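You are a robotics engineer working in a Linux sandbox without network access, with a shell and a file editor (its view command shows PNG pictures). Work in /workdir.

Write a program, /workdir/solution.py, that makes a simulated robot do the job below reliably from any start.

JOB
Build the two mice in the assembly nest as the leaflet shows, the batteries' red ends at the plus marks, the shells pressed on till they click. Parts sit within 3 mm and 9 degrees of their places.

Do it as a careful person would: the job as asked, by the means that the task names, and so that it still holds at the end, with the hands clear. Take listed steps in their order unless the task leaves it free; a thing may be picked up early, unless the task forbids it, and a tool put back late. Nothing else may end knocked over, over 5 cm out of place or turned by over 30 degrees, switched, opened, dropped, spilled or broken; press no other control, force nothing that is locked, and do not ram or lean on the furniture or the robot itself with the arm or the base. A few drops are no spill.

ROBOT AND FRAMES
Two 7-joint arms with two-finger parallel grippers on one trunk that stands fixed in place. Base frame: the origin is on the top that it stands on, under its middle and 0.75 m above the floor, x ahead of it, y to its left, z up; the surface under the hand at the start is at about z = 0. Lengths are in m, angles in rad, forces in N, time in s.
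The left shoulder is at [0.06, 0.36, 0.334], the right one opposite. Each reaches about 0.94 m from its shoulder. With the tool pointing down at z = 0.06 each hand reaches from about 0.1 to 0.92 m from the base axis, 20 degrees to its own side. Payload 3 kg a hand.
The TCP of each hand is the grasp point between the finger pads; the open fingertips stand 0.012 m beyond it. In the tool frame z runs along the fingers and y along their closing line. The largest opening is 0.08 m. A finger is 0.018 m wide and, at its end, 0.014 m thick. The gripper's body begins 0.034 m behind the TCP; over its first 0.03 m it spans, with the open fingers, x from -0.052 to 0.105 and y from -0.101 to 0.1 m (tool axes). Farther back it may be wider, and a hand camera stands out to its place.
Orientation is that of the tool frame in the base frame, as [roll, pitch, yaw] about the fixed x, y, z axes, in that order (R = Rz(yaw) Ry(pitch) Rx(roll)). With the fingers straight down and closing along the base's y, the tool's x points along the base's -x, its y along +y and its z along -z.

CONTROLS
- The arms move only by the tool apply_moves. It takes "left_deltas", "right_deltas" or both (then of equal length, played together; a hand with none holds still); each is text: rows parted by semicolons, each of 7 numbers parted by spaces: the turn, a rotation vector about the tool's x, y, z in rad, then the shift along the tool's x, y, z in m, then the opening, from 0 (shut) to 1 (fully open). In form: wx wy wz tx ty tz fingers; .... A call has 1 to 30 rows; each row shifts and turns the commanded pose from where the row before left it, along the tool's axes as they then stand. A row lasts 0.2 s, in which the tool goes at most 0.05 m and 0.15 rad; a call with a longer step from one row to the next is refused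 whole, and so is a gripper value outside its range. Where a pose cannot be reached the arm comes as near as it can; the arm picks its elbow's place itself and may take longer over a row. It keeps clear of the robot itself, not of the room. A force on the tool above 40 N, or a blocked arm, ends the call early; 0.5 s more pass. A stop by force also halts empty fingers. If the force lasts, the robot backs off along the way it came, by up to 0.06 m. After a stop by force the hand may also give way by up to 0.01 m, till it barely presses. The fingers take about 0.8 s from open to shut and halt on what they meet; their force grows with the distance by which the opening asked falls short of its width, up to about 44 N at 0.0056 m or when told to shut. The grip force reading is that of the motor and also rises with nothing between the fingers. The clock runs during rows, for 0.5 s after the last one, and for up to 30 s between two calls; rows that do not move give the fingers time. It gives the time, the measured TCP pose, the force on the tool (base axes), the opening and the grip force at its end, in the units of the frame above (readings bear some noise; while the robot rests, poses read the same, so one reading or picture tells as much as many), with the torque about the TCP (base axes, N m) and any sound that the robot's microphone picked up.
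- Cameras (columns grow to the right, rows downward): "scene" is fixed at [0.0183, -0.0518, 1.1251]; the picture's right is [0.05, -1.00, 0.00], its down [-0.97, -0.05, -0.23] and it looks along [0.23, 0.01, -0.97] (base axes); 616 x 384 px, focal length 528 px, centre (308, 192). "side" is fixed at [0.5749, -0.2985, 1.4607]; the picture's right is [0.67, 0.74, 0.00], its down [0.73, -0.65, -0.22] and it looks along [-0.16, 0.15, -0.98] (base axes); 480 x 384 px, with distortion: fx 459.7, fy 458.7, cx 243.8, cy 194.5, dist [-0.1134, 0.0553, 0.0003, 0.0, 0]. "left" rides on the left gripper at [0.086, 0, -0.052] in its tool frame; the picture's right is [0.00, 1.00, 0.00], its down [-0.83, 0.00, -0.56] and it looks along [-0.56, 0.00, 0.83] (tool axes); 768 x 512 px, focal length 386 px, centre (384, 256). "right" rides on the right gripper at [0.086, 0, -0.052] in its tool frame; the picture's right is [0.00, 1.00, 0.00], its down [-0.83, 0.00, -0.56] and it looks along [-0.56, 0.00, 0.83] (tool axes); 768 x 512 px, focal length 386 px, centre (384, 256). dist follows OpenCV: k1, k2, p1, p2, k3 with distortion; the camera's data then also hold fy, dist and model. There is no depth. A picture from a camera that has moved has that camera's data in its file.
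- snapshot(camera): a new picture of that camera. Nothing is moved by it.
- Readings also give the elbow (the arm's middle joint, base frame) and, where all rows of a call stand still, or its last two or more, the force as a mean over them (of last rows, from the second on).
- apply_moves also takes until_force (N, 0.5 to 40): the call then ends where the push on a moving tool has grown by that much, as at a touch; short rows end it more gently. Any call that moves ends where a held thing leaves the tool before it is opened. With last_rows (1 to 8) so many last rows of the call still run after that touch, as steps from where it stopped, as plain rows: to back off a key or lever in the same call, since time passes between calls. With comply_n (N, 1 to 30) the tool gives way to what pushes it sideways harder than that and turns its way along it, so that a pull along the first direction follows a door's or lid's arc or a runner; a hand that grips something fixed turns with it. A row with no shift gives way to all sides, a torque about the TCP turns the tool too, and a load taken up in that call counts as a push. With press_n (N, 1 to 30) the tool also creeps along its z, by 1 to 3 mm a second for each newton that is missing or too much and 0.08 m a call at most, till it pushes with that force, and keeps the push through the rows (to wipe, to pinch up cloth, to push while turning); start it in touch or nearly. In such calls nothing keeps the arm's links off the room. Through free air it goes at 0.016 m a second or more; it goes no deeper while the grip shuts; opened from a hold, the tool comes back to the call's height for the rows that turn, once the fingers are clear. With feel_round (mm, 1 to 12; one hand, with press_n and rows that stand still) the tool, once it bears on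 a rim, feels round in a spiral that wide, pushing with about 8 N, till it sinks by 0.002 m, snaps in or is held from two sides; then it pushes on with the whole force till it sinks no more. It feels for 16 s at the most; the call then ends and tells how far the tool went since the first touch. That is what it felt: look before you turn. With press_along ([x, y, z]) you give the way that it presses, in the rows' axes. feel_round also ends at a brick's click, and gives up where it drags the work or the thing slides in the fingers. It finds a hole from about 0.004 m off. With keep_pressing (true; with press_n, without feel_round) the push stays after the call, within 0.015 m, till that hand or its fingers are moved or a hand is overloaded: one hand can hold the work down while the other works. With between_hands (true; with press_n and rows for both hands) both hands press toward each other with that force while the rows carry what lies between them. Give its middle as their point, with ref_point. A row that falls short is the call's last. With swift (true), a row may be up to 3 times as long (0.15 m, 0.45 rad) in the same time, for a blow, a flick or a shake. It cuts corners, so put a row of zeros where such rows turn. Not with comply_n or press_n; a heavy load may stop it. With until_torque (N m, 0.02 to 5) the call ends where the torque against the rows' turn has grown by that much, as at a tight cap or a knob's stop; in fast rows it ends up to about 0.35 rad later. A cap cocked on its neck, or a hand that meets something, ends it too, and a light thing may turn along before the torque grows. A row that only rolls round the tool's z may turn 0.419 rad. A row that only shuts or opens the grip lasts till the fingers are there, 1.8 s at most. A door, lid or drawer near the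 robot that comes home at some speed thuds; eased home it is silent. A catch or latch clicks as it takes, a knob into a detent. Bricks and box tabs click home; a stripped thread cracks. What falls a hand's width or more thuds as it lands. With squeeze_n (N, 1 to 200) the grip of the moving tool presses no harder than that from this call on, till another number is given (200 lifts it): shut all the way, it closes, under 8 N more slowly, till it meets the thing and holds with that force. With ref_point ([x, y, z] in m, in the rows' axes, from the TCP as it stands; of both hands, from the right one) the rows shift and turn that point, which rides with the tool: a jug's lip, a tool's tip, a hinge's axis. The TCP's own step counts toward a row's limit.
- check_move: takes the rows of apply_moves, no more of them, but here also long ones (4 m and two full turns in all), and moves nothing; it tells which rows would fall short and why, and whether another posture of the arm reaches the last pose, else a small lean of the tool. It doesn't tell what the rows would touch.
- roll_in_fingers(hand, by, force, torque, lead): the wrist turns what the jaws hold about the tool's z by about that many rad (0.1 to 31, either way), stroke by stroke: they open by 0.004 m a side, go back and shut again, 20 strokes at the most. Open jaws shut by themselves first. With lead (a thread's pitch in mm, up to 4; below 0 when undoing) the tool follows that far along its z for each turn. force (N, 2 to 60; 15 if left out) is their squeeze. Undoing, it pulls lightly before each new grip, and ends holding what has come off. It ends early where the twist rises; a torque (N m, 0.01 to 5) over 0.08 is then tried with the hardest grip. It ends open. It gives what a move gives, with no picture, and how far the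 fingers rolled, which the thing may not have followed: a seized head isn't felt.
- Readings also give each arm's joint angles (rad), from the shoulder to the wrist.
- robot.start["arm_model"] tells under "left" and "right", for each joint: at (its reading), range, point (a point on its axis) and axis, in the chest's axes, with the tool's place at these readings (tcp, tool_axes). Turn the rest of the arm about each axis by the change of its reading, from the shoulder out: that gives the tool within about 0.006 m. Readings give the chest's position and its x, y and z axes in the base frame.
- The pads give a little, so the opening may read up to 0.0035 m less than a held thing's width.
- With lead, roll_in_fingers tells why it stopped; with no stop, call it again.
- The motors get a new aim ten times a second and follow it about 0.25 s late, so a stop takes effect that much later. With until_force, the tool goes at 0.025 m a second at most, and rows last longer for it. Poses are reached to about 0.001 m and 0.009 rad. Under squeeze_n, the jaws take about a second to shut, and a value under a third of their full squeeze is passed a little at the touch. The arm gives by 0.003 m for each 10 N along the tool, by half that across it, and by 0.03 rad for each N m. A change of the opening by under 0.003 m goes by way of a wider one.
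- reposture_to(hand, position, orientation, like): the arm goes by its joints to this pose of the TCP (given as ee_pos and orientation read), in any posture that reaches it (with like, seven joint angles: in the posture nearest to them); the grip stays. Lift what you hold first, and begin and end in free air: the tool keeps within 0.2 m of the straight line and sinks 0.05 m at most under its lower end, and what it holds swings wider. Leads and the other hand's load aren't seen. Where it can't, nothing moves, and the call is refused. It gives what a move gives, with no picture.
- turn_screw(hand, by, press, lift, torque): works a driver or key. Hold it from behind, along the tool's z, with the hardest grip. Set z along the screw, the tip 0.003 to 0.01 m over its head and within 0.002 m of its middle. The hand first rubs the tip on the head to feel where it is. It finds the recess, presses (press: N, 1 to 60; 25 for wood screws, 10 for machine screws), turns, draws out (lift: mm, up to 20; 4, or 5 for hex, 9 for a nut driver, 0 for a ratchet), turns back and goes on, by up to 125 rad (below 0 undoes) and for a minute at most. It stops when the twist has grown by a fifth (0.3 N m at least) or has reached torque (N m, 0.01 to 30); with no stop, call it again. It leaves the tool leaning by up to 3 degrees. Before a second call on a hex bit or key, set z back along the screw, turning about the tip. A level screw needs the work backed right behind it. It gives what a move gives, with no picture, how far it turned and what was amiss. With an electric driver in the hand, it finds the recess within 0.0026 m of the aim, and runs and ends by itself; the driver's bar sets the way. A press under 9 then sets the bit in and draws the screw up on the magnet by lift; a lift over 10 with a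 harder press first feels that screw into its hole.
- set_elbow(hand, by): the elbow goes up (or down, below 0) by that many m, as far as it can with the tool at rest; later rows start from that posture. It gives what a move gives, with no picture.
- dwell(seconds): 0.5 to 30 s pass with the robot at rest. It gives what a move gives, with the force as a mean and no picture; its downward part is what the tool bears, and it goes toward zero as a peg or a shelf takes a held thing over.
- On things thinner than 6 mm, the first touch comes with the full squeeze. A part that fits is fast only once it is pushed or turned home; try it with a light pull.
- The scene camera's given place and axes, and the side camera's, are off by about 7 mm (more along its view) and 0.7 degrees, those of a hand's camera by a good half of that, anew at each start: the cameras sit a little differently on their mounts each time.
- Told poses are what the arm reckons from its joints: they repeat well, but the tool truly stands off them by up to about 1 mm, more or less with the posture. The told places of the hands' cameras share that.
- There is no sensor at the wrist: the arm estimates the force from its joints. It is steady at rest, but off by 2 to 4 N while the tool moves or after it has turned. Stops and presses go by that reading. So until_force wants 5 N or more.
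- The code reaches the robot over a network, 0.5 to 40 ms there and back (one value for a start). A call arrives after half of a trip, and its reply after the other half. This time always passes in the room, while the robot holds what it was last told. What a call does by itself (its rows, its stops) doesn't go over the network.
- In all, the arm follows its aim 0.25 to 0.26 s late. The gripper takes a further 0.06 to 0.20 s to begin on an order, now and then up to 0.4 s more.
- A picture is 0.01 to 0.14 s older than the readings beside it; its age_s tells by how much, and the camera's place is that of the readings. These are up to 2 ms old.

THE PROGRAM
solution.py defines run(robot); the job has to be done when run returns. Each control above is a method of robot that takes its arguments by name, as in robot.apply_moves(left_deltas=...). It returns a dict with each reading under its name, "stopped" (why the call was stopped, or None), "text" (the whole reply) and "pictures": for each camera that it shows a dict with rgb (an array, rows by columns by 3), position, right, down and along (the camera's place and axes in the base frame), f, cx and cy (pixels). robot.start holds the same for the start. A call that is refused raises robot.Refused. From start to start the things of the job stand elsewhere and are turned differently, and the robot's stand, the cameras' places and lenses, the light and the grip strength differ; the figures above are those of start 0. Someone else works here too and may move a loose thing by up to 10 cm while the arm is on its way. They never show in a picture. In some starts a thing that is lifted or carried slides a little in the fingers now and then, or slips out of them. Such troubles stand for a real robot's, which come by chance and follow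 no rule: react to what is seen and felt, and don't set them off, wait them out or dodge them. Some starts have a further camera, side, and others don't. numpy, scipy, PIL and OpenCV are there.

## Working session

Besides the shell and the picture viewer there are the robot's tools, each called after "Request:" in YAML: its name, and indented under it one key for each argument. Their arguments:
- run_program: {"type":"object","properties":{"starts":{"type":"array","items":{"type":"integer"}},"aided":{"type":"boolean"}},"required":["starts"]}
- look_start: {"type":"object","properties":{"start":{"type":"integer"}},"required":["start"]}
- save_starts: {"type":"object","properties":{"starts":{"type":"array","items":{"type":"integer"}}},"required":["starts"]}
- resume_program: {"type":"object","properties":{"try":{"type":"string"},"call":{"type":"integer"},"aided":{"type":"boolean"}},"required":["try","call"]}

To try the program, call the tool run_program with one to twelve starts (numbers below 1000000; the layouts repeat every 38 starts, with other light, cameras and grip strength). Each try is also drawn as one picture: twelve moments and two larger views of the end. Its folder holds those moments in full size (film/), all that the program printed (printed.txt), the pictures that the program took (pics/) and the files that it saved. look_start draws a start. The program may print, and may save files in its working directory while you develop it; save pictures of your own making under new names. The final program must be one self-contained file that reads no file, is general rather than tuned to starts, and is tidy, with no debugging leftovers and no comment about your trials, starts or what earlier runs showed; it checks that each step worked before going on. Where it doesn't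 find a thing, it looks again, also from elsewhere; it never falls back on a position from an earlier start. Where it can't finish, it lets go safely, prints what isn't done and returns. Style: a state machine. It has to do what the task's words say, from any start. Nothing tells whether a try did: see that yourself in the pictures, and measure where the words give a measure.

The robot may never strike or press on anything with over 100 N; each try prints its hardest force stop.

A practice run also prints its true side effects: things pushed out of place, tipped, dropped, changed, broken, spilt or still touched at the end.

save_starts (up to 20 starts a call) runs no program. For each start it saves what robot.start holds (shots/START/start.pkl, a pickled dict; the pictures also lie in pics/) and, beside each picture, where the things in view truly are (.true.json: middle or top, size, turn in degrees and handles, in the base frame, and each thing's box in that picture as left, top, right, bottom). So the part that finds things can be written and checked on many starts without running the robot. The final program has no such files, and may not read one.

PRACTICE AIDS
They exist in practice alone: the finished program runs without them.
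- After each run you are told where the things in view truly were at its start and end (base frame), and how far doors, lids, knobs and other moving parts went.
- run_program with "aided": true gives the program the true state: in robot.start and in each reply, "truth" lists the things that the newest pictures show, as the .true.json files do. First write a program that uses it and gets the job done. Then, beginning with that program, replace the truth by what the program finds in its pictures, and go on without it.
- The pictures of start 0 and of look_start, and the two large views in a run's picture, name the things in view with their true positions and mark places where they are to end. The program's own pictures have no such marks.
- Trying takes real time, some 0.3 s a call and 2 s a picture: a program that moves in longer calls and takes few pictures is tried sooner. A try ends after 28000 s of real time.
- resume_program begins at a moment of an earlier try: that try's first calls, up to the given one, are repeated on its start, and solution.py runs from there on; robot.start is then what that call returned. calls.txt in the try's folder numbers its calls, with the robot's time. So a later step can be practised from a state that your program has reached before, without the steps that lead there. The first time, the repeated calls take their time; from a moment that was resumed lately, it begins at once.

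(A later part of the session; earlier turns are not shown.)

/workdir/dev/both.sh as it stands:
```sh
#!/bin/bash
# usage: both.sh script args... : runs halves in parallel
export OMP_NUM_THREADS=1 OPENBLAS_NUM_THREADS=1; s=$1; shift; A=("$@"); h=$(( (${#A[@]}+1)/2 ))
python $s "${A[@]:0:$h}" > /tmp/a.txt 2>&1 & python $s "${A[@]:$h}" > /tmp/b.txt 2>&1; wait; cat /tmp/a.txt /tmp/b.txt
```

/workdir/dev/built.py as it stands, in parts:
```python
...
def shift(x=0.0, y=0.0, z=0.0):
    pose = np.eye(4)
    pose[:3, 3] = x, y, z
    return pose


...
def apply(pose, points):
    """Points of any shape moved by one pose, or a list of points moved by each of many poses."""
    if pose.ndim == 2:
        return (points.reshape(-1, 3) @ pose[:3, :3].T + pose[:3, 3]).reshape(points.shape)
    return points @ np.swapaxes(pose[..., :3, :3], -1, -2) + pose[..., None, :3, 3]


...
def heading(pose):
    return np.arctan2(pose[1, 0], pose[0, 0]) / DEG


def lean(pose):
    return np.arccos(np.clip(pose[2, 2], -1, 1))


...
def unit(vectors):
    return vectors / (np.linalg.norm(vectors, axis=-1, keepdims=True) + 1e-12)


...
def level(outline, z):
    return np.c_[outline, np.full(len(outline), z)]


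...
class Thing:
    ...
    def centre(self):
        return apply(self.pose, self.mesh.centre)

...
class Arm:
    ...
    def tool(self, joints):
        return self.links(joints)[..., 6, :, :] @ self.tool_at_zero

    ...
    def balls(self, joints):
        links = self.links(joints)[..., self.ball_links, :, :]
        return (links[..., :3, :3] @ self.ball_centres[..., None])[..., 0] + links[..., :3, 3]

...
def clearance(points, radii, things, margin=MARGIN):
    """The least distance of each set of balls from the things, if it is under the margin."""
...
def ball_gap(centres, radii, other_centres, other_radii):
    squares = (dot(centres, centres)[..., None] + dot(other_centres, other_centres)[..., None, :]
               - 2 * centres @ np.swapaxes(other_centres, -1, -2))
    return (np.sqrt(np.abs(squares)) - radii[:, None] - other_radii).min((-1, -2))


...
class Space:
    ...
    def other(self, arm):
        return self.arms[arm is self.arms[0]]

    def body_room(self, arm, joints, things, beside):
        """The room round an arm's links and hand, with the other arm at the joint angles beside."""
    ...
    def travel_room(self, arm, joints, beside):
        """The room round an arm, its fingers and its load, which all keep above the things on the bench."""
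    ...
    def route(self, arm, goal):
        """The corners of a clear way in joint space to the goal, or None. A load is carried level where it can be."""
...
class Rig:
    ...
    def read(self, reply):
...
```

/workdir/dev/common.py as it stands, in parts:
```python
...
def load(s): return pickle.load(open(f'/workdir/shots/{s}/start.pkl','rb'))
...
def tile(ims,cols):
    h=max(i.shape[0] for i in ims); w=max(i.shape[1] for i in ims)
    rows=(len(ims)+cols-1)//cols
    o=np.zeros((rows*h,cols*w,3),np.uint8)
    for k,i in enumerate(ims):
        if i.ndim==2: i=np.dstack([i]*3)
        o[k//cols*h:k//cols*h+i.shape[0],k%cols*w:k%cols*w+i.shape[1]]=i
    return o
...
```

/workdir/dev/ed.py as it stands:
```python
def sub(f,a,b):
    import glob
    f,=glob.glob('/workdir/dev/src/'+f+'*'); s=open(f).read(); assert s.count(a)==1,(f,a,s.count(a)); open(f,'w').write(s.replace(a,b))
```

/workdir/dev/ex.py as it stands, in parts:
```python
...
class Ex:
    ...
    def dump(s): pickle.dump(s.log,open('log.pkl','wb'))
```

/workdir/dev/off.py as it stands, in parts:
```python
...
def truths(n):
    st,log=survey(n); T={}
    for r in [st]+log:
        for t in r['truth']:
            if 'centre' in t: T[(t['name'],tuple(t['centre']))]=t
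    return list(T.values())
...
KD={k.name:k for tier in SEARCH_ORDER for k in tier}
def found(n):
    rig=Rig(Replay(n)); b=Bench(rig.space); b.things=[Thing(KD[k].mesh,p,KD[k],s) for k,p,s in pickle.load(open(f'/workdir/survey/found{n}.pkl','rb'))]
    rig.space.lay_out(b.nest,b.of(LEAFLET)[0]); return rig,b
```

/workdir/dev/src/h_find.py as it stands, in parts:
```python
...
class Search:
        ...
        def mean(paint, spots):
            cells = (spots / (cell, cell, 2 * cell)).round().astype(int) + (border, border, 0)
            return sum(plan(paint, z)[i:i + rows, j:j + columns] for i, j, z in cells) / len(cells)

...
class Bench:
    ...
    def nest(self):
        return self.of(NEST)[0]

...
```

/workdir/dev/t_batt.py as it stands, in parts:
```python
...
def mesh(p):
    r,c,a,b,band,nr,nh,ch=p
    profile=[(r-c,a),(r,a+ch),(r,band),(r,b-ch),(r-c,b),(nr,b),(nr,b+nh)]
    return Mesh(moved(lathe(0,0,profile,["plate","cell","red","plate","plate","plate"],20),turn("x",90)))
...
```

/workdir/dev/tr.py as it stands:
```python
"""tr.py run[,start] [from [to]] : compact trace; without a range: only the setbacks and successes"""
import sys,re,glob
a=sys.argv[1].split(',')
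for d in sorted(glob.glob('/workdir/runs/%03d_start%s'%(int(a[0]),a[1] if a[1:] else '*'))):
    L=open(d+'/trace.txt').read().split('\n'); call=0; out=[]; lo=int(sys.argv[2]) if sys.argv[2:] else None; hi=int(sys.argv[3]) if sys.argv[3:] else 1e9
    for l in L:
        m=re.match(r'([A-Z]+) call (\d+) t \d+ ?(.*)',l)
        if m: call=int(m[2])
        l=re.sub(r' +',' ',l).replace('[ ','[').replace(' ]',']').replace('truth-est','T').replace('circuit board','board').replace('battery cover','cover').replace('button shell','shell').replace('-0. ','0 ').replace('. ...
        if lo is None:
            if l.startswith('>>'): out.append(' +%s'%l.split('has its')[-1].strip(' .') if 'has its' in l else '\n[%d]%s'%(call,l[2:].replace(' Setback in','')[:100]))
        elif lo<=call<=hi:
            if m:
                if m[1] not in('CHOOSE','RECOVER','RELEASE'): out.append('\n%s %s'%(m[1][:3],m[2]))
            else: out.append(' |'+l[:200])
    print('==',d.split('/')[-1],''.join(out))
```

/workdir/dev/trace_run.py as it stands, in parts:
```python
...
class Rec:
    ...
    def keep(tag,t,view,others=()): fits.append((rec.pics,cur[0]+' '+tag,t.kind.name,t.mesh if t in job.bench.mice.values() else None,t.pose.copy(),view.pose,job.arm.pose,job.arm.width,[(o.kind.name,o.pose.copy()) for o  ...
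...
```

```bash
cd /workdir/dev; export OMP_NUM_THREADS=1; V=1 python t_plan.py 33; cat t_stuck.py t_why.py; python - <<'EOF'
from off import *
rig,b=found(33)
for t in b.things: print(t.kind.name,(t.centre*1e3).round(),round(heading(t.pose)),round(lean(t.pose)/DEG),round(t.score,2))
EOF
```

```text
33 11s nest blocker ~blubutshe:r g0.0 c6.4 STUCK battery at [0.44 0.04 0.01]
from off import *
def topdown(rig,b,c,half=.13,size=330):
    v=View(None,(size/2/half*10,size/2,size/2),shift(c[0],c[1],10)@turn('z',-90)@turn('x',180),[])
    px=np.stack(np.meshgrid(np.arange(size),np.arange(size)),-1).reshape(-1,2).astype(float)
    T=[t for t in nearby(b.things+rig.space.stands,c,half*1.3)]
    col=np.vstack([v.cast(p,scene_of(T))[1] for p in np.array_split(px,12)])
    return (255*np.clip(col/2,0,1)**.7).astype(np.uint8).reshape(size,size,3)
if __name__=='__main__':
  ims=[]
  for arg in sys.argv[1:]:
    n,x,y=arg.split(','); rig,b=found(int(n)); P=Planner(rig.space,b); p=min(b.parts,key=lambda t:np.hypot(*(t.centre[:2]-(float(x),float(y)))))
    others=[t for t in b.around(p.centre,.3,p) if not t.kind.grips or t.kind is WHEEL]; close=P._in_the_way(others,p.centre); ok=[]; rooms={a.name:[] for a in rig.arms}
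    for g in p.kind.grips:
        pose=p.pose@g.tool
        if lean(pose)>LEVEL and np.isfinite(finger_cost(pose,g.span,.006,close)):
            ok.append(g)
            for a in rig.arms:
                j,s=a.postures(np.array([pose,shift(z=.07)@pose])); f=np.isfinite(s).all(0)
                if f.any(): rooms[a.name].append(rig.space.body_room(a,j[:,f],others+[TABLE],rig.space.other(a).rest).min(0).max())
    print(n,p.kind.name,p.centre.round(3),'r',[float(round(np.hypot(*(p.centre-a.shoulder)[:2]),2)) for a in rig.arms],'fingers ok',len(ok),{k:(len(v),float(round(max(v)*1e3,1)) if v else None) for k,v in rooms.items()})
    ims.append(label(topdown(rig,b,p.centre),n))
  save('a',tile(ims,5))
from off import *
def why(sp,a,q,others):
    b=a.balls(q); r=a.radii; L=a.ball_links; o=sp.other(a); out,far,root=L>1,L>3,L<=1
    return dict(table=clearance(b[:,out],r[out],[TABLE]).min(),fix=clearance(b[:,out],r[out],sp.fixed).min(),tall=clearance(b[:,out],r[out],sp.tall).min(),things=clearance(b[:,out],r[out],others).min(),berth=clearance(b[:,far],r[far],sp.berths).min(),other=ball_gap(b,r,o.balls(o.rest),o.radii).min()-SHY_OF_OTHER,self=ball_gap(b[:,far],r[far],b[:,root],r[root]).min()-SHY_OF_SELF)
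for arg in sys.argv[1:]:
    n,x,y=arg.split(','); rig,b=found(int(n)); P=Planner(rig.space,b); sp=rig.space; p=min(b.parts,key=lambda t:np.hypot(*(t.centre[:2]-(float(x),float(y)))))
    others=[t for t in b.around(p.centre,.3,p) if not t.kind.grips or t.kind is WHEEL]; close=P._in_the_way(others,p.centre); res=[]
    for g in p.kind.grips:
        if lean(p.pose@g.tool)<LEVEL: continue
        pose=gripping(p,g); f=finger_cost(pose,g.span,.006,close)
        for a in rig.arms:
            j,s=a.postures(np.array([pose,shift(z=.07)@pose]))
            for k in np.flatnonzero(np.isfinite(s).all(0))[::3]:
                w=why(sp,a,j[:,k],others); res.append((min(w.values())-(.02 if np.isinf(f) else 0),a.name,g,f,pose,w))
    res.sort(key=lambda t:-t[0]); seen=set(); print(n,p.kind.name,(p.centre*1e3).round(1),'lean %.0f'%(lean(p.pose)/DEG))
    for m,an,g,f,pose,w in res:
        if g in seen: continue
        seen.add(g); print('  ',an,'cost %.1f w%.0f'%(g.cost,g.width*1e3),'tilt %.0f cam %.1f'%(180-lean(pose)/DEG,pose[2,0]),'f %.1f'%f,{k:round(float(v)*1e3) for k,v in w.items() if v<.008})
        if len(seen)>3: break
nest [363. 141.  14.] 0 0 1.36
leaflet [587. 136. 133.] 4 1 1.34
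holder [ 215. -102.   14.] 13 0 1.35
holder [278. 385.  14.] 0 0 1.32
circuit board [176. 399.   9.] 155 0 1.21
circuit board [139. -90.   8.] 20 0 1.13
blue battery cover [ 383. -143.   15.] 159 0 1.71
white battery cover [419. 533.  15.] -127 0 1.58
blue button shell [345. -26.  15.] 36 0 1.54
white base [221. 555.   8.] -96 0 1.4
blue base [ 515. -226.    8.] -63 0 1.3
white button shell [256. 177.  15.] 4 0 1.3
wheel [ 215. -102.   26.] 14 0 1.07
wheel [278. 386.  26.] 0 0 0.99
battery [444.  36.   5.] 178 0 1.59
battery [184. 236.   5.] 159 0 1.44
receiver [ 377. -315.    9.] -21 0 1.77
receiver [601. 413.   9.] 39 0 1.6
```

```bash
cd /workdir/dev; export OMP_NUM_THREADS=1; cat mods.py; python t_why.py 33,.444,.036; python t_stuck.py 33,.444,.036; python tr.py 26,33 0 30 | cut -c1-220; python - <<'EOF'
from off import *
for t in truths(33):
    if 'batt' in t['name'] or 'nest' in t['name'] or 'leaf' in t['name']: print(t['name'],t['centre'],t.get('yaw'),t.get('tilt'))
EOF
```

```text
"""load the src modules into one namespace"""
import glob,os,types
def load_src(upto='z',skip=''):
    m=types.ModuleType('sol'); import sys; sys.modules['sol']=m
    for f in sorted(glob.glob('/workdir/dev/src/*.py')):
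        k=os.path.basename(f)[0]
        if k<=upto and k not in skip: exec(compile(open(f).read(),f,'exec'),m.__dict__)
    return m
33 battery [444.1  36.2   5.1] lean 0
   left cost 1.8 w44 tilt 0 cam 0.0 f inf {}
   right cost 1.5 w44 tilt 0 cam 0.0 f inf {}
   right cost 2.5 w44 tilt 16 cam -0.3 f inf {}
   right cost 2.5 w44 tilt 16 cam 0.3 f inf {}
33 battery [0.44 0.04 0.01] r [0.5, 0.55] fingers ok 26 {'left': (26, -4.1), 'right': (26, -4.1)}
== 026_start33 
SUR 0 | refit nest [1 0.3 -0.2 0.3 0 0] 0.87 pic 7  | found white shell 1.36; battery 1.46 pic 7 | things nest 0.87; leaflet 1.31; holder 1.37; holder 1.34; board 1.19; board 1.12; blue cover 1.70; white cover 1.57; blue
EXA 24 | found blue shell 1.28; battery 1.44 pic 8
PLA 26 | pick left grip 90 cost 1.5 total 7.6 gap 12 [444.5 36.4 12] [] [0.7 0.3 0 2.4 0 0.4 0.7] T [-0.5 -0.4 1] tilt 0/0
GRA 26 | refit battery [-0.4 0 0 0 0 0.2] 0.70 pic 9 T [-0.9 -0.4 1] tilt 0/0
red-tipped battery [0.187, 0.236, 0.005] 69.0 0
red-tipped battery [0.444, 0.036, 0.013] 88.0 0
white battery cover [0.421, 0.533, 0.015] 144.0 0
blue battery cover [0.384, -0.144, 0.015] 69.0 0
leaflet [0.586, 0.136, 0.133] -86.0 0
```

```bash
cd /workdir/dev; export OMP_NUM_THREADS=1; python - <<'EOF'
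import pickle,numpy as np
f='/workdir/survey/found33.pkl'; L=pickle.load(open(f,'rb'))
for k,p,s in L:
    if k=='battery' and abs(p[0,3]-.444)<.003: p[2,3]=.013
pickle.dump(L,open(f,'wb'))
EOF
python t_plan.py 33
cat > t_route.py <<'EOF'
"""loaded routes on the cases of t_plan.py"""
from off import *
rows=[]
for n in map(int,sys.argv[1:]):
    rig,b=found(n); sp=rig.space; edge=b.nest.pose[1,3]-.58
    for (n,an,q0,q1,grip,kn,w,col,c) in pickle.load(open(f'/workdir/cases/{n}.pkl','rb')):
        for a in rig.arms: a.joints=a.rest; a.load=None
        a=rig.arms[an=='right']; a.joints=q0; a.load=Thing(KD[kn].mesh,shift(),KD[kn]); a.grip=grip; a.width=w
        t0=time.time(); way=sp.route(a,q1); dt=time.time()-t0
        if way is None: print(n,kn,an,'NO WAY',q0.round(1),q1.round(1)); continue
        path=np.vstack([np.linspace(x,y,12) for x,y in zip([q0,*way],way)]); P=a.tool(path)@grip
        low=apply(P,a.load.mesh.points)[...,2].min(1); c=apply(P,a.load.mesh.centre[None])[:,0]
        up=P[:,2,:3]; tilt=np.degrees(np.arccos(np.clip(np.maximum(up@up[0],up@up[-1]),-1,1))).max()
        L=np.linalg.norm(np.diff(c,axis=0),axis=1).sum(); out=min(c[0,1],c[-1,1])-c[:,1].min()
        hops=sum(int(np.abs((y-x)*JOINT_WEIGHTS).max()/.7)+1 for x,y in zip([q0,*way],way))
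        rows.append((low.max(),low.min(),tilt,L,hops,dt))
        if low.max()>.13 or tilt>25 or (c[:,1].min()-edge<.08 and out>.005) or c[:,0].min()<-.03: print(n,kn,an,'high %.0f low %.0f tilt %.0f len %.2f edge %.0f out %.0f xmin %.0f hops %d'%(low.max()*1e3,low.min()*1e3,tilt,L,(c[:,1].min()-edge)*1e3,out*1e3,c[:,0].min()*1e3,hops),q0.round(1),q1.round(1))
R=np.array(rows); print(len(R),'median',np.median(R,0).round(3),'90%',np.percentile(R,90,0).round(3),'max',R.max(0).round(3),'min low',R[:,1].min().round(3))
EOF
time ./both.sh t_route.py $(seq 0 37) | cut -c1-200 | tail -70
```

```text
33 9s nest STUCK circuit board at [0.18 0.4  0.01]
33 blue base right high 217 low 72 tilt 17 len 0.71 edge 81 out 132 xmin 363 hops 3 [ 0.3  0.3  0.   2.5 -0.   0.4 -1.7] [ 1.   0.4 -0.   2.3 -0.   0.5 -2.2]
33 white base left NO WAY [-2.3  0.3  1.1  2.7  0.   1.   0.4] [-1.6  0.9  1.1  2.4  0.   0.2  1.6]
33 white base left high 427 low 72 tilt 31 len 1.51 edge 258 out 377 xmin 343 hops 5 [-0.4  0.4 -0.   2.3  0.   0.5 -1.1] [0.4 0.  0.1 2.9 0.  0.2 0.5]
33 circuit board left high 322 low 72 tilt 26 len 0.82 edge 329 out 20 xmin 139 hops 3 [ 1.4  0.2 -0.   2.5  0.   0.4 -1.4] [ 0.7  0.2  0.   2.6  0.   0.3 -2.4]
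34 blue base left high 437 low 72 tilt 47 len 1.00 edge 512 out 13 xmin 200 hops 3 [ 1.3  0.3  0.   2.4 -0.   0.4  0.3] [ 1.1  0.6 -0.   1.8 -0.   0.7  1.1]
34 white base left high 243 low 72 tilt 18 len 0.74 edge 635 out 0 xmin 364 hops 3 [ 0.5  0.4 -0.   2.2 -0.   0.5 -0.3] [ 1.   0.4 -0.   2.2 -0.   0.5 -2.1]
34 circuit board right high 224 low 72 tilt 46 len 0.78 edge 635 out 0 xmin 264 hops 4 [ 1.   0.9  0.   1.2 -0.   1.  -2.2] [ 0.6  0.1  0.1  2.7 -0.   0.3  0.6]
34 circuit board right high 351 low 72 tilt 84 len 1.37 edge 182 out 0 xmin 160 hops 7 [ 1.1  0.5 -1.5  2.9 -0.   0.7 -0.8] [-0.3  0.6  1.3  2.7 -0.   0.7  1. ]
34 circuit board left high 232 low 72 tilt 28 len 0.58 edge 454 out 71 xmin 160 hops 3 [ 1.3  0.1  0.   2.8 -0.   0.3 -1.8] [ 1.   0.7 -0.   1.7 -0.   0.7  1.1]
34 wheel right high 153 low 72 tilt 24 len 0.33 edge 635 out 0 xmin 293 hops 3 [ 1.1  0.2  0.   2.5 -0.   0.4  1.1] [ 0.6  0.1  0.1  2.7 -0.   0.3  0.6]
34 wheel left high 222 low 72 tilt 28 len 0.98 edge 416 out 0 xmin 226 hops 3 [ 1.3  0.8  0.   1.6 -0.   0.8 -1.8] [ 1.   0.7 -0.   1.7 -0.   0.7 -2.1]
34 battery right high 258 low 72 tilt 30 len 0.57 edge 319 out 0 xmin 349 hops 3 [-0.2  0.1 -0.   2.7 -0.   0.3 -0.9] [ 0.  -0.1  0.5  3.   0.1  0.2  1.9]
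34 battery right high 151 low 72 tilt 18 len 0.46 edge 634 out 0 xmin 130 hops 3 [ 0.4  0.4  0.8  2.5 -0.6  0.5 -2.3] [-0.8  0.5  1.3  2.7 -1.   0.5 -3.3]
34 receiver left high 376 low 72 tilt 39 len 0.73 edge 374 out 70 xmin 314 hops 3 [ 1.2  0.8  0.   1.6 -0.   0.8  1.6] [ 1.1  0.6  0.   1.9 -0.   0.7  1.1]
34 white button shell left high 527 low 72 tilt 60 len 1.20 edge 468 out 167 xmin 267 hops 3 [ 0.7  0.3 -0.   2.4 -0.   0.4 -0.6] [ 1.   0.4 -0.   2.2 -0.   0.5 -2.2]
34 blue button shell right high 160 low 72 tilt 9 len 0.31 edge 398 out 0 xmin 392 hops 3 [ 0.   0.1  0.   2.8 -0.   0.3 -0.7] [ 0.2  0.   0.3  2.9 -0.   0.2  0.4]
34 white battery cover right high 407 low 72 tilt 49 len 1.00 edge 635 out 0 xmin 335 hops 3 [ 1.2  0.7 -0.   1.7 -0.   0.8 -0.3] [ 0.6  0.1  0.1  2.8 -0.   0.3  0.7]
34 blue battery cover right high 566 low 72 tilt 53 len 1.81 edge -4 out 250 xmin 400 hops 6 [-1.   0.3  0.7  2.4 -0.   0.6  0.9] [ 0.3  0.  -0.4  2.8 -0.   0.6 -0.1]
34 blue battery cover right high 287 low 72 tilt 47 len 0.73 edge 357 out 3 xmin 338 hops 3 [-0.1 -0.  -0.   3.  -0.   0.2 -0.1] [-0.2  0.4  0.8  2.4  2.5 -0.5  1.2]
35 circuit board left high 455 low 72 tilt 47 len 1.02 edge 380 out 0 xmin 330 hops 3 [ 1.   0.3 -0.   2.3  0.   0.5  1. ] [1.  0.6 0.  1.8 0.  0.7 1. ]
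35 white base right high 207 low 72 tilt 37 len 0.64 edge 635 out 0 xmin 137 hops 3 [ 0.6  0.5  0.7  2.3 -0.6  0.5 -2.2] [ 0.1  0.5  0.7  2.3 -0.6  0.5  1.4]
35 circuit board left high 479 low 72 tilt 58 len 1.11 edge 338 out 42 xmin 380 hops 3 [ 1.   0.6  0.   1.8  0.   0.7 -2.1] [ 0.9  0.4 -0.   2.3  0.   0.5 -2.2]
35 circuit board left high 281 low 72 tilt 36 len 0.99 edge 197 out 183 xmin 259 hops 4 [ 0.5  0.3 -0.   2.5  0.   0.4  0. ] [1.1 0.6 0.  1.8 0.  0.7 0.3]
35 circuit board left high 219 low 72 tilt 26 len 0.54 edge 380 out 0 xmin 380 hops 3 [ 1.1  0.6  0.   1.8  0.   0.7 -1.3] [ 0.8  0.2 -0.   2.5  0.   0.4  0.8]
35 wheel left high 169 low 72 tilt 25 len 0.37 edge 357 out 0 xmin 258 hops 3 [ 1.2  0.5  0.   1.9  0.   0.7 -1.5] [ 0.9  0.4 -0.   2.3  0.   0.5 -2.2]
35 wheel right high 190 low 72 tilt 23 len 0.83 edge 546 out 88 xmin 264 hops 3 [ 1.2  0.6 -0.   1.9  0.   0.7 -1.9] [ 0.9  0.3  0.   2.3  0.   0.5 -2.3]
35 battery right high 299 low 72 tilt 37 len 0.80 edge 634 out 0 xmin 252 hops 3 [ 1.2  0.3 -0.   2.4  0.   0.4  0.2] [ 0.9  0.3  0.   2.4  0.   0.4 -0.6]
35 battery left high 359 low 72 tilt 22 len 0.75 edge 337 out 0 xmin 380 hops 3 [1.  0.9 0.  1.4 0.  0.9 1.4] [1.1 0.6 0.  1.8 0.  0.7 1.8]
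35 battery left high 192 low 72 tilt 11 len 0.40 edge 380 out 0 xmin 307 hops 3 [1.1 0.6 0.  1.8 0.  0.7 0.3] [ 1.   0.3 -0.   2.4  0.   0.5 -0.6]
35 receiver right high 220 low 72 tilt 35 len 0.72 edge 635 out 0 xmin 329 hops 3 [ 1.1  0.7 -0.   1.8  0.   0.7 -2. ] [ 1.   0.3  0.   2.4  0.   0.4 -2.2]
35 receiver left high 369 low 72 tilt 43 len 0.96 edge 373 out 27 xmin 144 hops 3 [ 1.4  0.2 -0.   2.5  0.   0.7 -3.2] [ 1.   0.7  0.1  1.7  0.   1.1 -2.9]
35 receiver left high 136 low 72 tilt 8 len 0.24 edge 400 out 0 xmin 275 hops 3 [ 1.1  0.6 -0.   1.9  0.   0.6  0.3] [ 1.   0.3 -0.   2.4  0.   0.5  1. ]
35 white button shell left high 178 low 72 tilt 12 len 0.75 edge 635 out 0 xmin 384 hops 3 [ 0.   0.2 -0.   2.6  0.   0.3  1.2] [ 0.8  0.2 -0.   2.6  0.   0.4  0.8]
35 blue button shell left high 252 low 69 tilt 36 len 0.56 edge 410 out 132 xmin 120 hops 3 [ 1.4  0.2 -0.3  2.7  0.   0.2 -1.2] [ 1.2  0.1 -0.   2.8  0.   0.3 -1.1]
35 blue button shell right high 291 low 72 tilt 37 len 0.70 edge 525 out 0 xmin 180 hops 3 [ 1.2  0.1 -0.   2.8  0.   0.3  0.4] [ 0.7  0.2  0.   2.6  0.   0.3 -2.4]
35 blue battery cover right high 321 low 72 tilt 31 len 1.05 edge 82 out 105 xmin 337 hops 3 [-0.   0.3 -0.   2.4  0.   0.4 -2.3] [0.8 0.2 0.  2.7 0.  0.3 0.8]
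35 white battery cover right high 379 low 72 tilt 68 len 1.21 edge 580 out 0 xmin 164 hops 3 [ 1.3  1.  -0.1  1.4 -0.4  0.2 -2.5] [0.9 0.3 0.3 2.4 0.1 1.  0.3]
35 white battery cover left high 336 low 72 tilt 48 len 0.83 edge 491 out 89 xmin 180 hops 3 [ 1.2  0.1 -0.   2.8  0.   0.3 -1.1] [ 0.8  0.2 -0.   2.6  0.   0.3 -2.3]
36 white base left high 385 low 72 tilt 23 len 1.25 edge 507 out 128 xmin 349 hops 6 [ 0.1  0.4  0.   2.3 -0.   0.5  0.6] [ 0.9  0.3  0.   2.5 -0.   0.4 -2.3]
36 blue base left high 195 low 72 tilt 24 len 0.46 edge 332 out 88 xmin 265 hops 3 [ 1.1  0.7  0.   1.7 -0.   0.7  0.4] [ 1.   0.4  0.   2.2 -0.   0.5 -2.1]
36 circuit board left high 252 low 72 tilt 36 len 0.84 edge 242 out 72 xmin 373 hops 3 [ 1.1  1.   0.   1.2 -0.   1.  -0.3] [ 1.   0.5  0.   2.1 -0.   0.6  1. ]
36 circuit board right high 173 low 72 tilt 37 len 0.83 edge 635 out 0 xmin 175 hops 4 [ 1.1  0.7  0.   1.7 -0.   0.7 -0.9] [ 0.8  0.3 -0.   2.4 -0.   0.4  0.8]
36 wheel right high 259 low 72 tilt 29 len 0.68 edge 626 out 9 xmin 284 hops 3 [ 1.1  0.4  0.   2.2 -0.   0.5  1. ] [ 0.8  0.3 -0.   2.4 -0.   0.4  0.8]
36 wheel left high 359 low 72 tilt 54 len 0.73 edge 334 out 5 xmin 215 hops 3 [ 1.3  0.7  0.   1.7 -0.   0.8 -1.3] [ 1.   0.5  0.   2.1 -0.   0.6 -2.2]
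36 battery right high 131 low 72 tilt 12 len 0.46 edge 467 out 58 xmin 203 hops 3 [ 1.2  0.   0.   2.9 -0.   0.2 -3.5] [ 0.7  0.1 -0.   2.8 -0.   0.3 -0.9]
36 battery left high 426 low 72 tilt 58 len 1.02 edge 134 out 58 xmin 180 hops 4 [ 1.   1.2  0.6  1.1 -0.   0.8  1.8] [ 0.6  0.4  0.6  2.3 -0.   1.   0.4]
36 receiver right high 309 low 72 tilt 38 len 0.70 edge 635 out 0 xmin 210 hops 3 [ 0.9  0.6  0.4  1.9 -0.4  0.7 -1.4] [ 0.6  0.2  0.3  2.6 -0.1  0.4 -2.1]
36 receiver left high 335 low 72 tilt 24 len 0.85 edge 217 out 0 xmin 220 hops 4 [ 1.2  1.1  0.1  1.1 -0.2  0.7 -2.8] [ 1.3  0.2 -0.1  2.5 -0.1  0.7 -0.3]
36 receiver right high 141 low 72 tilt 20 len 0.42 edge 525 out 0 xmin 220 hops 3 [ 1.1  0.1  0.   2.8 -0.   0.3 -0.4] [ 0.8  0.  -0.   2.8 -0.   0.3  0.7]
36 white button shell left high 499 low 72 tilt 60 len 1.15 edge 449 out 186 xmin 314 hops 3 [ 0.7  0.1 -0.   2.7 -0.   0.3 -3. ] [ 0.8  0.3  0.   2.5 -0.   0.4 -2.3]
36 blue battery cover left high 194 low 72 tilt 10 len 0.35 edge 468 out 45 xmin 231 hops 3 [ 1.2  0.4  0.   2.3 -0.   0.5 -3.4] [ 1.   0.4  0.   2.2 -0.   0.5 -2.1]
36 white battery cover right high 248 low 72 tilt 15 len 0.54 edge 635 out 0 xmin 123 hops 3 [ 0.3  0.7  1.1  2.4 -1.   0.7 -2.7] [-0.4  0.6  1.1  2.4 -1.   0.7 -1.6]
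37 circuit board right high 171 low 72 tilt 19 len 0.68 edge 532 out 88 xmin 200 hops 4 [ 1.6  0.4 -0.7  2.3 -0.   0.7  0.9] [ 1.2  0.   0.   2.8 -0.   0.3 -1.2]
37 blue base right high 192 low 72 tilt 13 len 0.56 edge 170 out 98 xmin 366 hops 3 [-0.   0.2  0.   2.6 -0.   0.3 -1.8] [ 0.7  0.1  0.   2.8 -0.   0.3  0.7]
37 white base left high 479 low 72 tilt 59 len 1.01 edge 611 out 24 xmin 343 hops 3 [ 0.6  0.2 -0.   2.6 -0.   0.3 -2.5] [ 0.9  0.3  0.   2.5 -0.   0.4 -2.3]
37 circuit board left high 295 low 72 tilt 14 len 0.74 edge 483 out 137 xmin 200 hops 3 [ 1.2  0.1  0.   2.7 -0.   0.3 -2.7] [ 0.8  0.3  0.   2.4 -0.   0.4 -2.3]
37 circuit board right high 445 low 72 tilt 57 len 1.12 edge 525 out 0 xmin 180 hops 3 [ 1.1  0.4  0.2  2.3 -0.1  0.5  0.4] [ 0.6  0.1  0.   2.7 -0.   0.3 -2.5]
37 wheel right high 328 low 72 tilt 35 len 0.88 edge 621 out 14 xmin 271 hops 3 [ 1.2  0.5  0.   2.1 -0.   0.6  1.2] [ 0.8  0.3  0.   2.4 -0.   0.4  0.8]
37 wheel left high 254 low 72 tilt 29 len 0.55 edge 321 out 0 xmin 326 hops 3 [ 1.2  0.8  0.   1.4 -0.   0.9 -1.9] [ 1.   0.5  0.   2.1 -0.   0.6 -2.2]
37 battery right high 172 low 72 tilt 25 len 0.38 edge 635 out 0 xmin 350 hops 3 [ 1.1  0.8  0.   1.5 -0.   0.8 -0.2] [ 0.9  0.2  0.   2.5 -0.   0.4 -0.7]
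37 battery right high 186 low 72 tilt 40 len 0.63 edge 232 out 0 xmin 194 hops 4 [-2.2  0.6  1.4  2.9 -0.5  1.2  0.6] [-0.4  1.   1.2  2.5 -0.3  1.   1.1]
37 battery right high 270 low 72 tilt 37 len 0.72 edge 525 out 0 xmin 200 hops 3 [ 1.2  0.1  0.   2.8 -0.   0.3 -2. ] [ 0.7  0.1  0.   2.8 -0.   0.3 -0.9]
37 receiver left high 187 low 72 tilt 10 len 0.39 edge 428 out 15 xmin 239 hops 3 [ 1.3  0.5  0.   2.1 -0.   0.6 -1.9] [ 1.   0.4  0.   2.2 -0.   0.5 -2.1]
37 white button shell right high 145 low 72 tilt 11 len 0.44 edge 635 out 0 xmin 354 hops 3 [ 1.1  1.   0.   1.2 -0.   0.9 -3.4] [ 0.8  0.3  0.   2.5 -0.   0.4 -2.3]
37 blue button shell left high 370 low 72 tilt 44 len 1.23 edge 372 out 137 xmin 180 hops 3 [ 1.2  0.4  0.   2.3 -0.   0.5 -0.7] [ 1.3  0.2  0.   2.6 -0.   0.4 -1.8]
37 blue button shell left high 185 low 72 tilt 10 len 0.39 edge 487 out 38 xmin 180 hops 3 [ 1.3  0.2  0.   2.6 -0.   0.3 -1.8] [ 1.   0.5  0.   2.1 -0.   0.5 -2.2]
37 blue battery cover right high 154 low 72 tilt 13 len 0.67 edge 71 out 86 xmin 339 hops 3 [-0.4  0.   0.   2.9 -0.   0.2 -1.3] [ 0.7  0.1  0.   2.8 -0.   0.3 -2.4]
37 white battery cover right high 936 low 72 tilt 125 len 2.66 edge 222 out 378 xmin 180 hops 6 [0.7 1.  0.7 1.8 0.3 0.2 1.8] [ 0.4  0.4  0.7  2.5 -0.   1.1  0.4]
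37 white battery cover left high 193 low 72 tilt 23 len 0.63 edge 567 out 33 xmin 180 hops 3 [ 1.3  0.2  0.   2.6 -0.   0.3 -1. ] [ 0.9  0.3  0.   2.5 -0.   0.4  0.9]
331 median [ 0.27  0.07 27.64  0.72  3.    0.21] 90% [ 0.45  0.07 55.23  1.11  4.    0.57] max [  0.94   0.07 125.19   2.66   8.     1.39] min low 0.069
real	1m42.309s
user	2m49.512s
sys	0m11.270s
```

```bash
cd /workdir/dev; cat > e1.py <<'EOF'
from ed import sub
import re,glob
f,=glob.glob('src/d_*'); s=open(f).read()
a=s.index('    def at_height'); b=s.index('    def balls')
s=s[:a]+'''    def levelled(self, joints, heights, ups):
        """Joint angles near the given ones that hold the tool at these heights, with these directions of it pointing up."""
        for _ in range(4):
            links = self.links(joints)
            tool = links[..., 6, :, :] @ self.tool_at_zero
            axes, anchors, up = ((poses[..., :3, :3] @ vectors[..., None])[..., 0]
                                 for poses, vectors in ((links, self.axes), (links, self.anchors), (tool, ups)))
            rising = np.cross(axes, tool[..., None, :3, 3] - anchors - links[..., :3, 3])[..., 2]
            slopes = np.stack([3 * rising, axes[..., 0], axes[..., 1]], axis=-2)
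            errors = np.stack([3 * (heights - tool[..., 2, 3]), up[..., 1], -up[..., 0]], axis=-1)
            joints = self.within_limits(joints + (np.linalg.pinv(slopes, 0.05) @ errors[..., None])[..., 0])
        return joints

    def within_limits(self, joints):
        return np.clip(joints, self.limits[:, 0] + 0.07, self.limits[:, 1] - 0.07)

'''+s[b:]
open(f,'w').write(s)
f,=glob.glob('src/e_*'); s=open(f).read()
a=s.index('        points = apply(arm.tool(joints), points)')
s=s[:a]+'''        points, floor = apply(arm.tool(joints), points), [Thing(SLAB, shift(z=HEADROOM - 0.01))]
        return np.minimum.reduce([self.body_room(arm, joints, floor, beside), clearance(points, 0, floor),
                                  clearance(points, 0.01, self.fixed + self.tall)])

    def _rate(self, arm, ways):
        """The cost of ways in joint space, and by how much each falls short of the room that it should keep."""
        path = np.maximum(1 - np.abs(np.linspace(0, 3, 55)[:, None] - np.arange(4)), 0) @ ways
        room = self.travel_room(arm, path, self.other(arm).joints)
        gone = np.cumsum(np.linalg.norm(np.diff(path, axis=1, prepend=path[:, :1]) * JOINT_WEIGHTS, axis=-1), axis=1)
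        wanted = np.minimum(room[:, :1] + 0.03 * gone, room[:, -1:] + 0.03 * (gone[:, -1:] - gone))
        short = np.maximum(np.minimum(wanted, 0.7 * MARGIN) - 0.003 - room, 0).sum(1)
        places = arm.tool(path)[..., :3, 3]
        straying = 4 * np.linalg.norm(np.diff(places, axis=1), axis=-1).sum(1) + 10 * places[..., 2].max(1)
        return gone[:, -1] + bool(arm.load) * straying + 30 * short + 5 * (short > 0), short

    def route(self, arm, goal):
        """The corners of a clear way in joint space to the goal, or None. A load is carried low and level."""
        straight = np.linspace(arm.joints, goal, 4)
        ends = arm.tool(straight[[0, 3]])[:, 2]
        ups, heights = np.hsplit(np.linspace(*ends, 4)[1:3], [3])
        ways, clear = straight[None], 0
        for attempt in range(20):
            costs, short = self._rate(arm, ways)
            order = np.argsort(costs)
            clear += short[order[0]] == 0
            if clear > (0 if attempt < 2 or not arm.load else 3):
                break
            scale = (0.15, 0.4, 0.06, 0.8)[attempt % 4] if attempt else 0
            corners = ways[order[:5], 1:3].mean(0) + scale * self.random.normal(size=(40 if attempt else 4, 2, 7))
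            if arm.load:
                lifts = np.linspace(0.005, 0.03 + 0.001 * attempt ** 2, len(corners))[:, None]
                corners = arm.levelled(corners, heights[:, 0] + lifts, unit(ups))
            trials = np.tile(straight, (len(corners), 1, 1))
            trials[:, 1:3] = arm.within_limits(corners)
            best, ways = ways[order[0]], np.concatenate([ways[order[:3]], trials])
        if not clear:
            return None
        return best
'''
open(f,'w').write(s)
EOF
echo
```

```text
(no output)
```

```bash
cd /workdir/dev; export OMP_NUM_THREADS=1; python - <<'EOF'
s=open('e1.py').read()
a=s.index('    def route(self, arm, goal):'); b=s.index("'''\nopen(f,'w').write(s)",a)
s=s[:a]+'''    def route(self, arm, goal):
        """The corners of a clear way in joint space to the goal, or None. A load is carried low and level."""
        straight = np.linspace(arm.joints, goal, 4)
        ups, heights = np.hsplit(np.linspace(*arm.tool(straight[[0, 3]])[:, 2], 4)[1:3], [3])
        ways, trials, clear = straight[None], np.tile(straight, (4 * bool(arm.load), 1, 1)), 0
        for attempt in range(24):
            if arm.load:
                lifts = np.linspace(0.005, 0.03 + 0.0005 * attempt ** 2, len(trials))[:, None]
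                trials[:, 1:3] = arm.levelled(trials[:, 1:3], heights[:, 0] + lifts, unit(ups))
            ways = np.concatenate([ways, trials])
            costs, short = self._rate(arm, ways)
            costs[0] -= 0.2 * (attempt == 0)
            ways, clear = ways[np.argsort(costs)[:5]], clear + (short[costs.argmin()] == 0)
            if clear > (3 if arm.load and attempt else 0):
                break
            trials = self.random.choice(ways, 40)
            trials[:, 1:3] = arm.within_limits(trials[:, 1:3] + (0.15, 0.4, 0.07, 0.7)[attempt % 4] * self.random.normal(size=(40, 2, 7)))
        if not clear:
            return None
        return straight[-1:] if np.array_equal(ways[0], straight) else ways[0, 1:]
'''+s[b:]
s=s.replace("30 * short + 5 * (short > 0)","30 * short + 100 * (short > 0)")
open('e1.py','w').write(s)
EOF
python e1.py; time ./both.sh t_route.py $(seq 0 37) | cut -c1-200 | tail -50
```

```text
9 receiver right high 98 low 69 tilt 46 len 0.42 edge 345 out 55 xmin 329 hops 3 [-0.9  0.7  1.1  2.5 -0.   0.7  1. ] [ 0.1  0.8  0.8  1.9 -0.   1.2 -2.3]
328 median [0.07 0.07 0.1  0.25 2.   0.02] 90% [0.08 0.07 2.87 0.46 3.   0.84] max [ 0.12  0.07 45.77  0.91  6.    1.54] min low 0.065
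24 battery right NO WAY [-0.2 -1.2  1.9  2.2  1.7  0.9 -0.9] [ 0.8  0.5  0.6  2.2 -0.   0.6 -1.8]
30 receiver right NO WAY [ 2.4  0.7 -0.6  2.1  1.7  0.  -1.1] [ 0.8  0.2  0.5  2.6  1.3  0.4 -2.3]
332 median [0.07 0.07 0.11 0.25 2.   0.02] 90% [0.09 0.07 1.79 0.47 3.   0.86] max [ 0.12  0.07 24.69  1.12  9.    3.71] min low 0.066
real	1m17.417s
user	2m2.935s
sys	0m5.315s
```

```bash
cd /workdir/dev; export OMP_NUM_THREADS=1; cat > t_route2.py <<'EOF'
from off import *
def why(sp,a,q):
    b=a.balls(q); r=a.radii; L=a.ball_links; o=sp.other(a); out,far,root=L>1,L>3,L<=1
    return dict(floor=clearance(b[:,out],r[out],[Thing(SLAB,shift(z=.05))]),fix=clearance(b[:,out],r[out],sp.fixed),tall=clearance(b[:,out],r[out],sp.tall),berth=clearance(b[:,far],r[far],sp.berths),other=np.minimum(ball_gap(b,r,o.balls(o.rest),o.radii)-SHY_OF_OTHER,.025),self=np.minimum(.025,ball_gap(b[:,far],r[far],b[:,root],r[root])-SHY_OF_SELF))
for n,name in ((24,'battery'),(30,'receiver')):
    rig,b=found(n); sp=rig.space
    for (n,an,q0,q1,grip,kn,w,col,c) in pickle.load(open(f'/workdir/cases/{n}.pkl','rb')):
        if kn!=name or an!='right' or abs(q0[4])<1.5: continue
        for a in rig.arms: a.joints=a.rest; a.load=None
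        a=rig.arms[1]; a.joints=q0; a.load=Thing(KD[kn].mesh,shift(),KD[kn]); a.grip=grip; a.width=w
        path=np.linspace(q0,q1,9); print(n,c,col); print((a.tool(path)[:,:3,3]*1e3).round().T)
        for k,v in why(sp,a,path).items(): print(k,(v*1e3).round())
        print([sp.route(a,q1) is not None for _ in range(5)])
EOF
python t_route2.py
```

```text
24 9.246851758728722 None
[[ 11. -28. -33. -11.  29.  74. 112. 134. 140.]
 [198. 216. 219. 217. 216. 216. 214. 201. 169.]
 [ 87. 193. 282. 341. 362. 343. 284. 195.  87.]]
floor [25. 25. 25. 25. 25. 25. 25. 25. 25.]
fix [ 19.  25.  11. -12. -16. -42.  -4.  25.  25.]
tall [25. 25. 25. 25. 25. 25. 25. 25. 25.]
berth [25. 14.  1. 25. 25. 25.  7. 13. 19.]
other [ 25. -12. -45. -23.  -3.  -5. -14.  13.  25.]
self [25. 25. 25. 25. 25. 25. 25. 25. 25.]
[False, False, False, False, False]
30 13.387541544242204 None
[[ 45.  75.  95. 109. 119. 129. 138. 149. 160.]
 [234. 207. 182. 160. 141. 125. 108.  91.  71.]
 [ 96.  68.  52.  46.  49.  58.  71.  84.  96.]]
floor [25. 20. 10.  6.  7. 11. 19. 25. 25.]
fix [ 14. -33. -75. -55. -16.  12.  -5.   4.  24.]
tall [25. 25. 25. 25. 25. 25. 25. 25. 25.]
berth [ 5. 25. 25. 25. 25. 25. 25. 25. 25.]
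other [21. 25. 25. 25. 25. 25. 25. 25. 25.]
self [25. 25. 25. 25. 25. 25. 25. 25. 25.]
[False, False, False, False, False]
```

```bash
cd /workdir/runs; for s in 10 21 32 34; do echo "== $s"; grep -h Setback 026_start$s/printed.txt | cut -c1-150; done; cd ../dev; cat t_refuse.py | head -40; cat trace_run.py
```

```text
== 10
== 21
[175] Setback in ALIGN: the wheel has shifted in the fingers
[182] Setback in ALIGN: the wheel has shifted in the fingers
[257] Setback in GRASP: the left arm was stopped: it fell short
[269] Setback in GRASP: the left arm was stopped: it fell short
[279] Setback in GRASP: the right arm was stopped: it fell short
[557] Setback in EXAMINE: the receiver isn't where it was
== 32
[151] Setback in ALIGN: the circuit board has shifted in the fingers
[503] Setback in LOWER: the blue button shell stopped 7.1 mm short
[510] Setback in ALIGN: the blue button shell has shifted in the fingers
[518] Setback in LOWER: the blue button shell stopped 8.4 mm short
[527] Setback in LOWER: the blue button shell stopped 10.8 mm short
[688] Setback in GRASP: the fingers met something 3 mm above the blue battery cover
== 34
[369] Setback in ALIGN: the left arm was stopped: it fell short
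[380] Setback in LOWER: the receiver stopped 6.6 mm short
[388] Setback in LOWER: the receiver stopped 6.9 mm short
[396] Setback in LOWER: the receiver stopped 7.2 mm short
from rv import *
import glob
for d in sorted(sum((glob.glob('/workdir/runs/%03d_*'%int(r)) for r in sys.argv[1:]),[])):
    start,calls=pickle.load(open(d+'/rec.pkl','rb')); n=int(d.split('start')[1])%38
    rig,b=found(n); sp=rig.space; last=start; prevref=False
    for k,(name,kw,r) in enumerate(calls):
        if name=='reposture_to' and isinstance(r,str) and not prevref:
            a=rig.arms[kw['hand']=='right']; o=sp.other(a); q0=np.array(last[a.name+'_joint angles']); q1=np.array(kw['like']); qo=np.array(last[o.name+'_joint angles'])
            path=np.linspace(q0,q1,12); balls=a.balls(path); T=a.tool(path); L=a.ball_links; R_=a.radii
            leaf=clearance(balls[:,L>1],R_[L>1],[b.of(LEAFLET)[0]],.2); oth=ball_gap(balls,R_,o.balls(qo),o.radii); slf=ball_gap(balls[:,L>3],R_[L>3],balls[:,L<=1],R_[L<=1])
            wr=np.linalg.norm(balls[:,np.flatnonzero(L==4)[-1]]-o.shoulder,axis=1)
            print(d[-11:],k+1,a.name[0],np.round(q0,1),np.round(q1,1),'to',(T[-1,:3,3]*1e3).round(),'lean %.0f'%np.degrees(lean(T[-1])),'leaf %.0f oth %.0f self %.0f wr %.0f spare %.2f'%(leaf.min()*1e3,oth.min()*1e3,slf.min()*1e3,wr.min()*1e3,a.spare(q1).min()),r[:25])
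        if name=='reposture_to': prevref=isinstance(r,str)
        if name=='snapshot': prevref=False
        if not isinstance(r,str) and name!='snapshot': last=r
"""logging wrapper: trace.txt, rec.pkl (calls+replies), fits.pkl (what was fitted in which picture)"""
import built as S, dbg, pickle, time, os, sys, numpy as np, traceback, builtins, cv2
dbg.bind(S); d6=dbg.d6
np.set_printoptions(suppress=True,linewidth=200,precision=1)
class Rec:
    def __init__(s,robot,log): s.r=robot; s.start=robot.start; s.Refused=robot.Refused; s.calls=[]; s.log=log; s.pics=0; s.truth=None; s.wait=0
    def __getattr__(s,k):
        f=getattr(s.r,k)
        def g(**kw):
            t=time.time()
            try: r=f(**kw)
            except s.Refused as e: s.calls.append((k,kw,str(e))); s.log('   REFUSED',k,kw.get('hand'),np.round(kw.get('position',0),3)*1e3,e); raise
            s.wait+=time.time()-t; q=dict(r); q['real']=time.time()-t
            if k=='snapshot':
                s.pics+=1; s.truth=r.get('truth'); q['pictures']={c:{**p,'rgb':cv2.imencode('.png',p['rgb'])[1]} for c,p in r['pictures'].items()}
            s.calls.append((k,kw,q))
            if r.get('stopped') and 'force on the tool changed' not in r['stopped'] or r.get('heard'): s.log('   call',len(s.calls),k,r.get('stopped'),r.get('heard'))
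            return r
        return g
def run(robot,out='.',quiet=True,hook=None):
    f=open(out+'/trace.txt','w'); T0=time.time(); fits=[]; cur=['']; setbacks=[]
    def log(*a): builtins.print(*a,file=f,flush=True)
    def pr(*a):
        log('>>',*a)
        if not str(a[0]).startswith('The white mouse has') and not str(a[0]).startswith('The blue mouse has'): setbacks.append('[%d] %s'%(len(rec.calls),str(a[0])[:110]))
    S.print=pr; rec=Rec(robot,log); job=S.Job(rec); J=S.Job
    def tr(t):
        c=[u for u in rec.truth or [] if u['name']==dbg.TN.get(t.kind.name) and 'centre' in u]
        if not c: return ''
        u=min(c,key=lambda u:np.linalg.norm(u['centre']-t.centre)); return 'truth-est %s tilt %s/%.0f'%((u['centre']-t.centre)*1e3,u['tilt'],np.degrees(S.lean(t.pose)))
    def keep(tag,t,view,others=()): fits.append((rec.pics,cur[0]+' '+tag,t.kind.name,t.mesh if t in job.bench.mice.values() else None,t.pose.copy(),view.pose,job.arm.pose,job.arm.width,[(o.kind.name,o.pose.copy()) for o in others]))
    def refit(thing,view,slack,reaches,also=()):
        p=thing.pose; J.refit(job,thing,view,slack,reaches,also); log('   refit',thing.kind.name,d6(p,thing.pose),'%.2f'%thing.score,'pic',rec.pics,tr(thing)); keep('refit',thing,view,also)
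    def measure(view):
        g=job.arm.grip; r=J.measure_grip(job,view); s=S.step_of(job.arm.grip@S.inverse(g)); c=job.part.mesh.centre
        log('   grip',(S.apply(job.arm.grip,c)-S.apply(g,c))*1e3,np.degrees(s[3:]),'moved %.1f score %.2f w %.1f'%(r*1e3,job.part.score,job.arm.width*1e3),'pic',rec.pics,tr(job.part)); keep('held',job.part,view); return r
    def refresh(view,point,reach,stale=()):
        r=J.refresh(job,view,point,reach,stale); log('   found','; '.join('%s %.2f'%(t.kind.name,t.score) for t in r),'pic',rec.pics)
        for t in r: keep('found',t,view)
        return r
    job.refit,job.measure_grip,job.refresh=refit,measure,refresh
    def wrap(name):
        def g():
            cur[0]=name; log(name.upper(),'call',len(rec.calls),'t %.0f'%(time.time()-T0),job.part.kind.name if job.part and name not in('choose','search') else '')
            try: return getattr(J,name)(job)
            finally:
                if name=='plan' and job.pick and job.pick.push is not None: log('   shove',job.pick.arm.name,job.pick.push[:3,3]*1e3,job.pick.pose[:3,3]*1e3,job.pick.pose[:3,2],job.pick.gap)
                elif name=='plan' and job.pick: log('   pick',job.pick.arm.name,'grip %d cost %.1f total %.1f gap %.0f'%(job.part.kind.grips.index(job.pick.grip),job.pick.grip.cost,job.pick.cost,job.pick.gap*1e3),job.part.centre*1e3,job.colours,job.pick.joints,tr(job.part))
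                if name=='inspect' and job.put: log('   put',job.put.colour,'cost %.1f'%job.put.cost,job.put.pose[:3,3]*1e3,job.put.joints)
                if name=='lower': log('   lowered',d6(job.goal(),job.arm.pose),'F',job.arm.force,job.rig.sounds)
                if name=='survey': log('   things','; '.join('%s %.2f'%(t.kind.name,t.score) for t in job.bench.things))
        return g
    for st in S.State:
        if st.name!='DONE': setattr(job,st.name.lower(),wrap(st.name.lower()))
    try: hook(job,log) if hook else job.run()
    except Exception: log(traceback.format_exc()); setbacks.append(traceback.format_exc()[-500:])
    finally:
        if out=='.': pickle.dump((robot.start,rec.calls),open('rec.pkl','wb'))
        pickle.dump(fits,open(out+'/fits.pkl','wb'))
        builtins.print('\n'.join(setbacks[:5]+setbacks[5:][-2:]),'| real %.0fs wait %.0fs'%(time.time()-T0,rec.wait))
```

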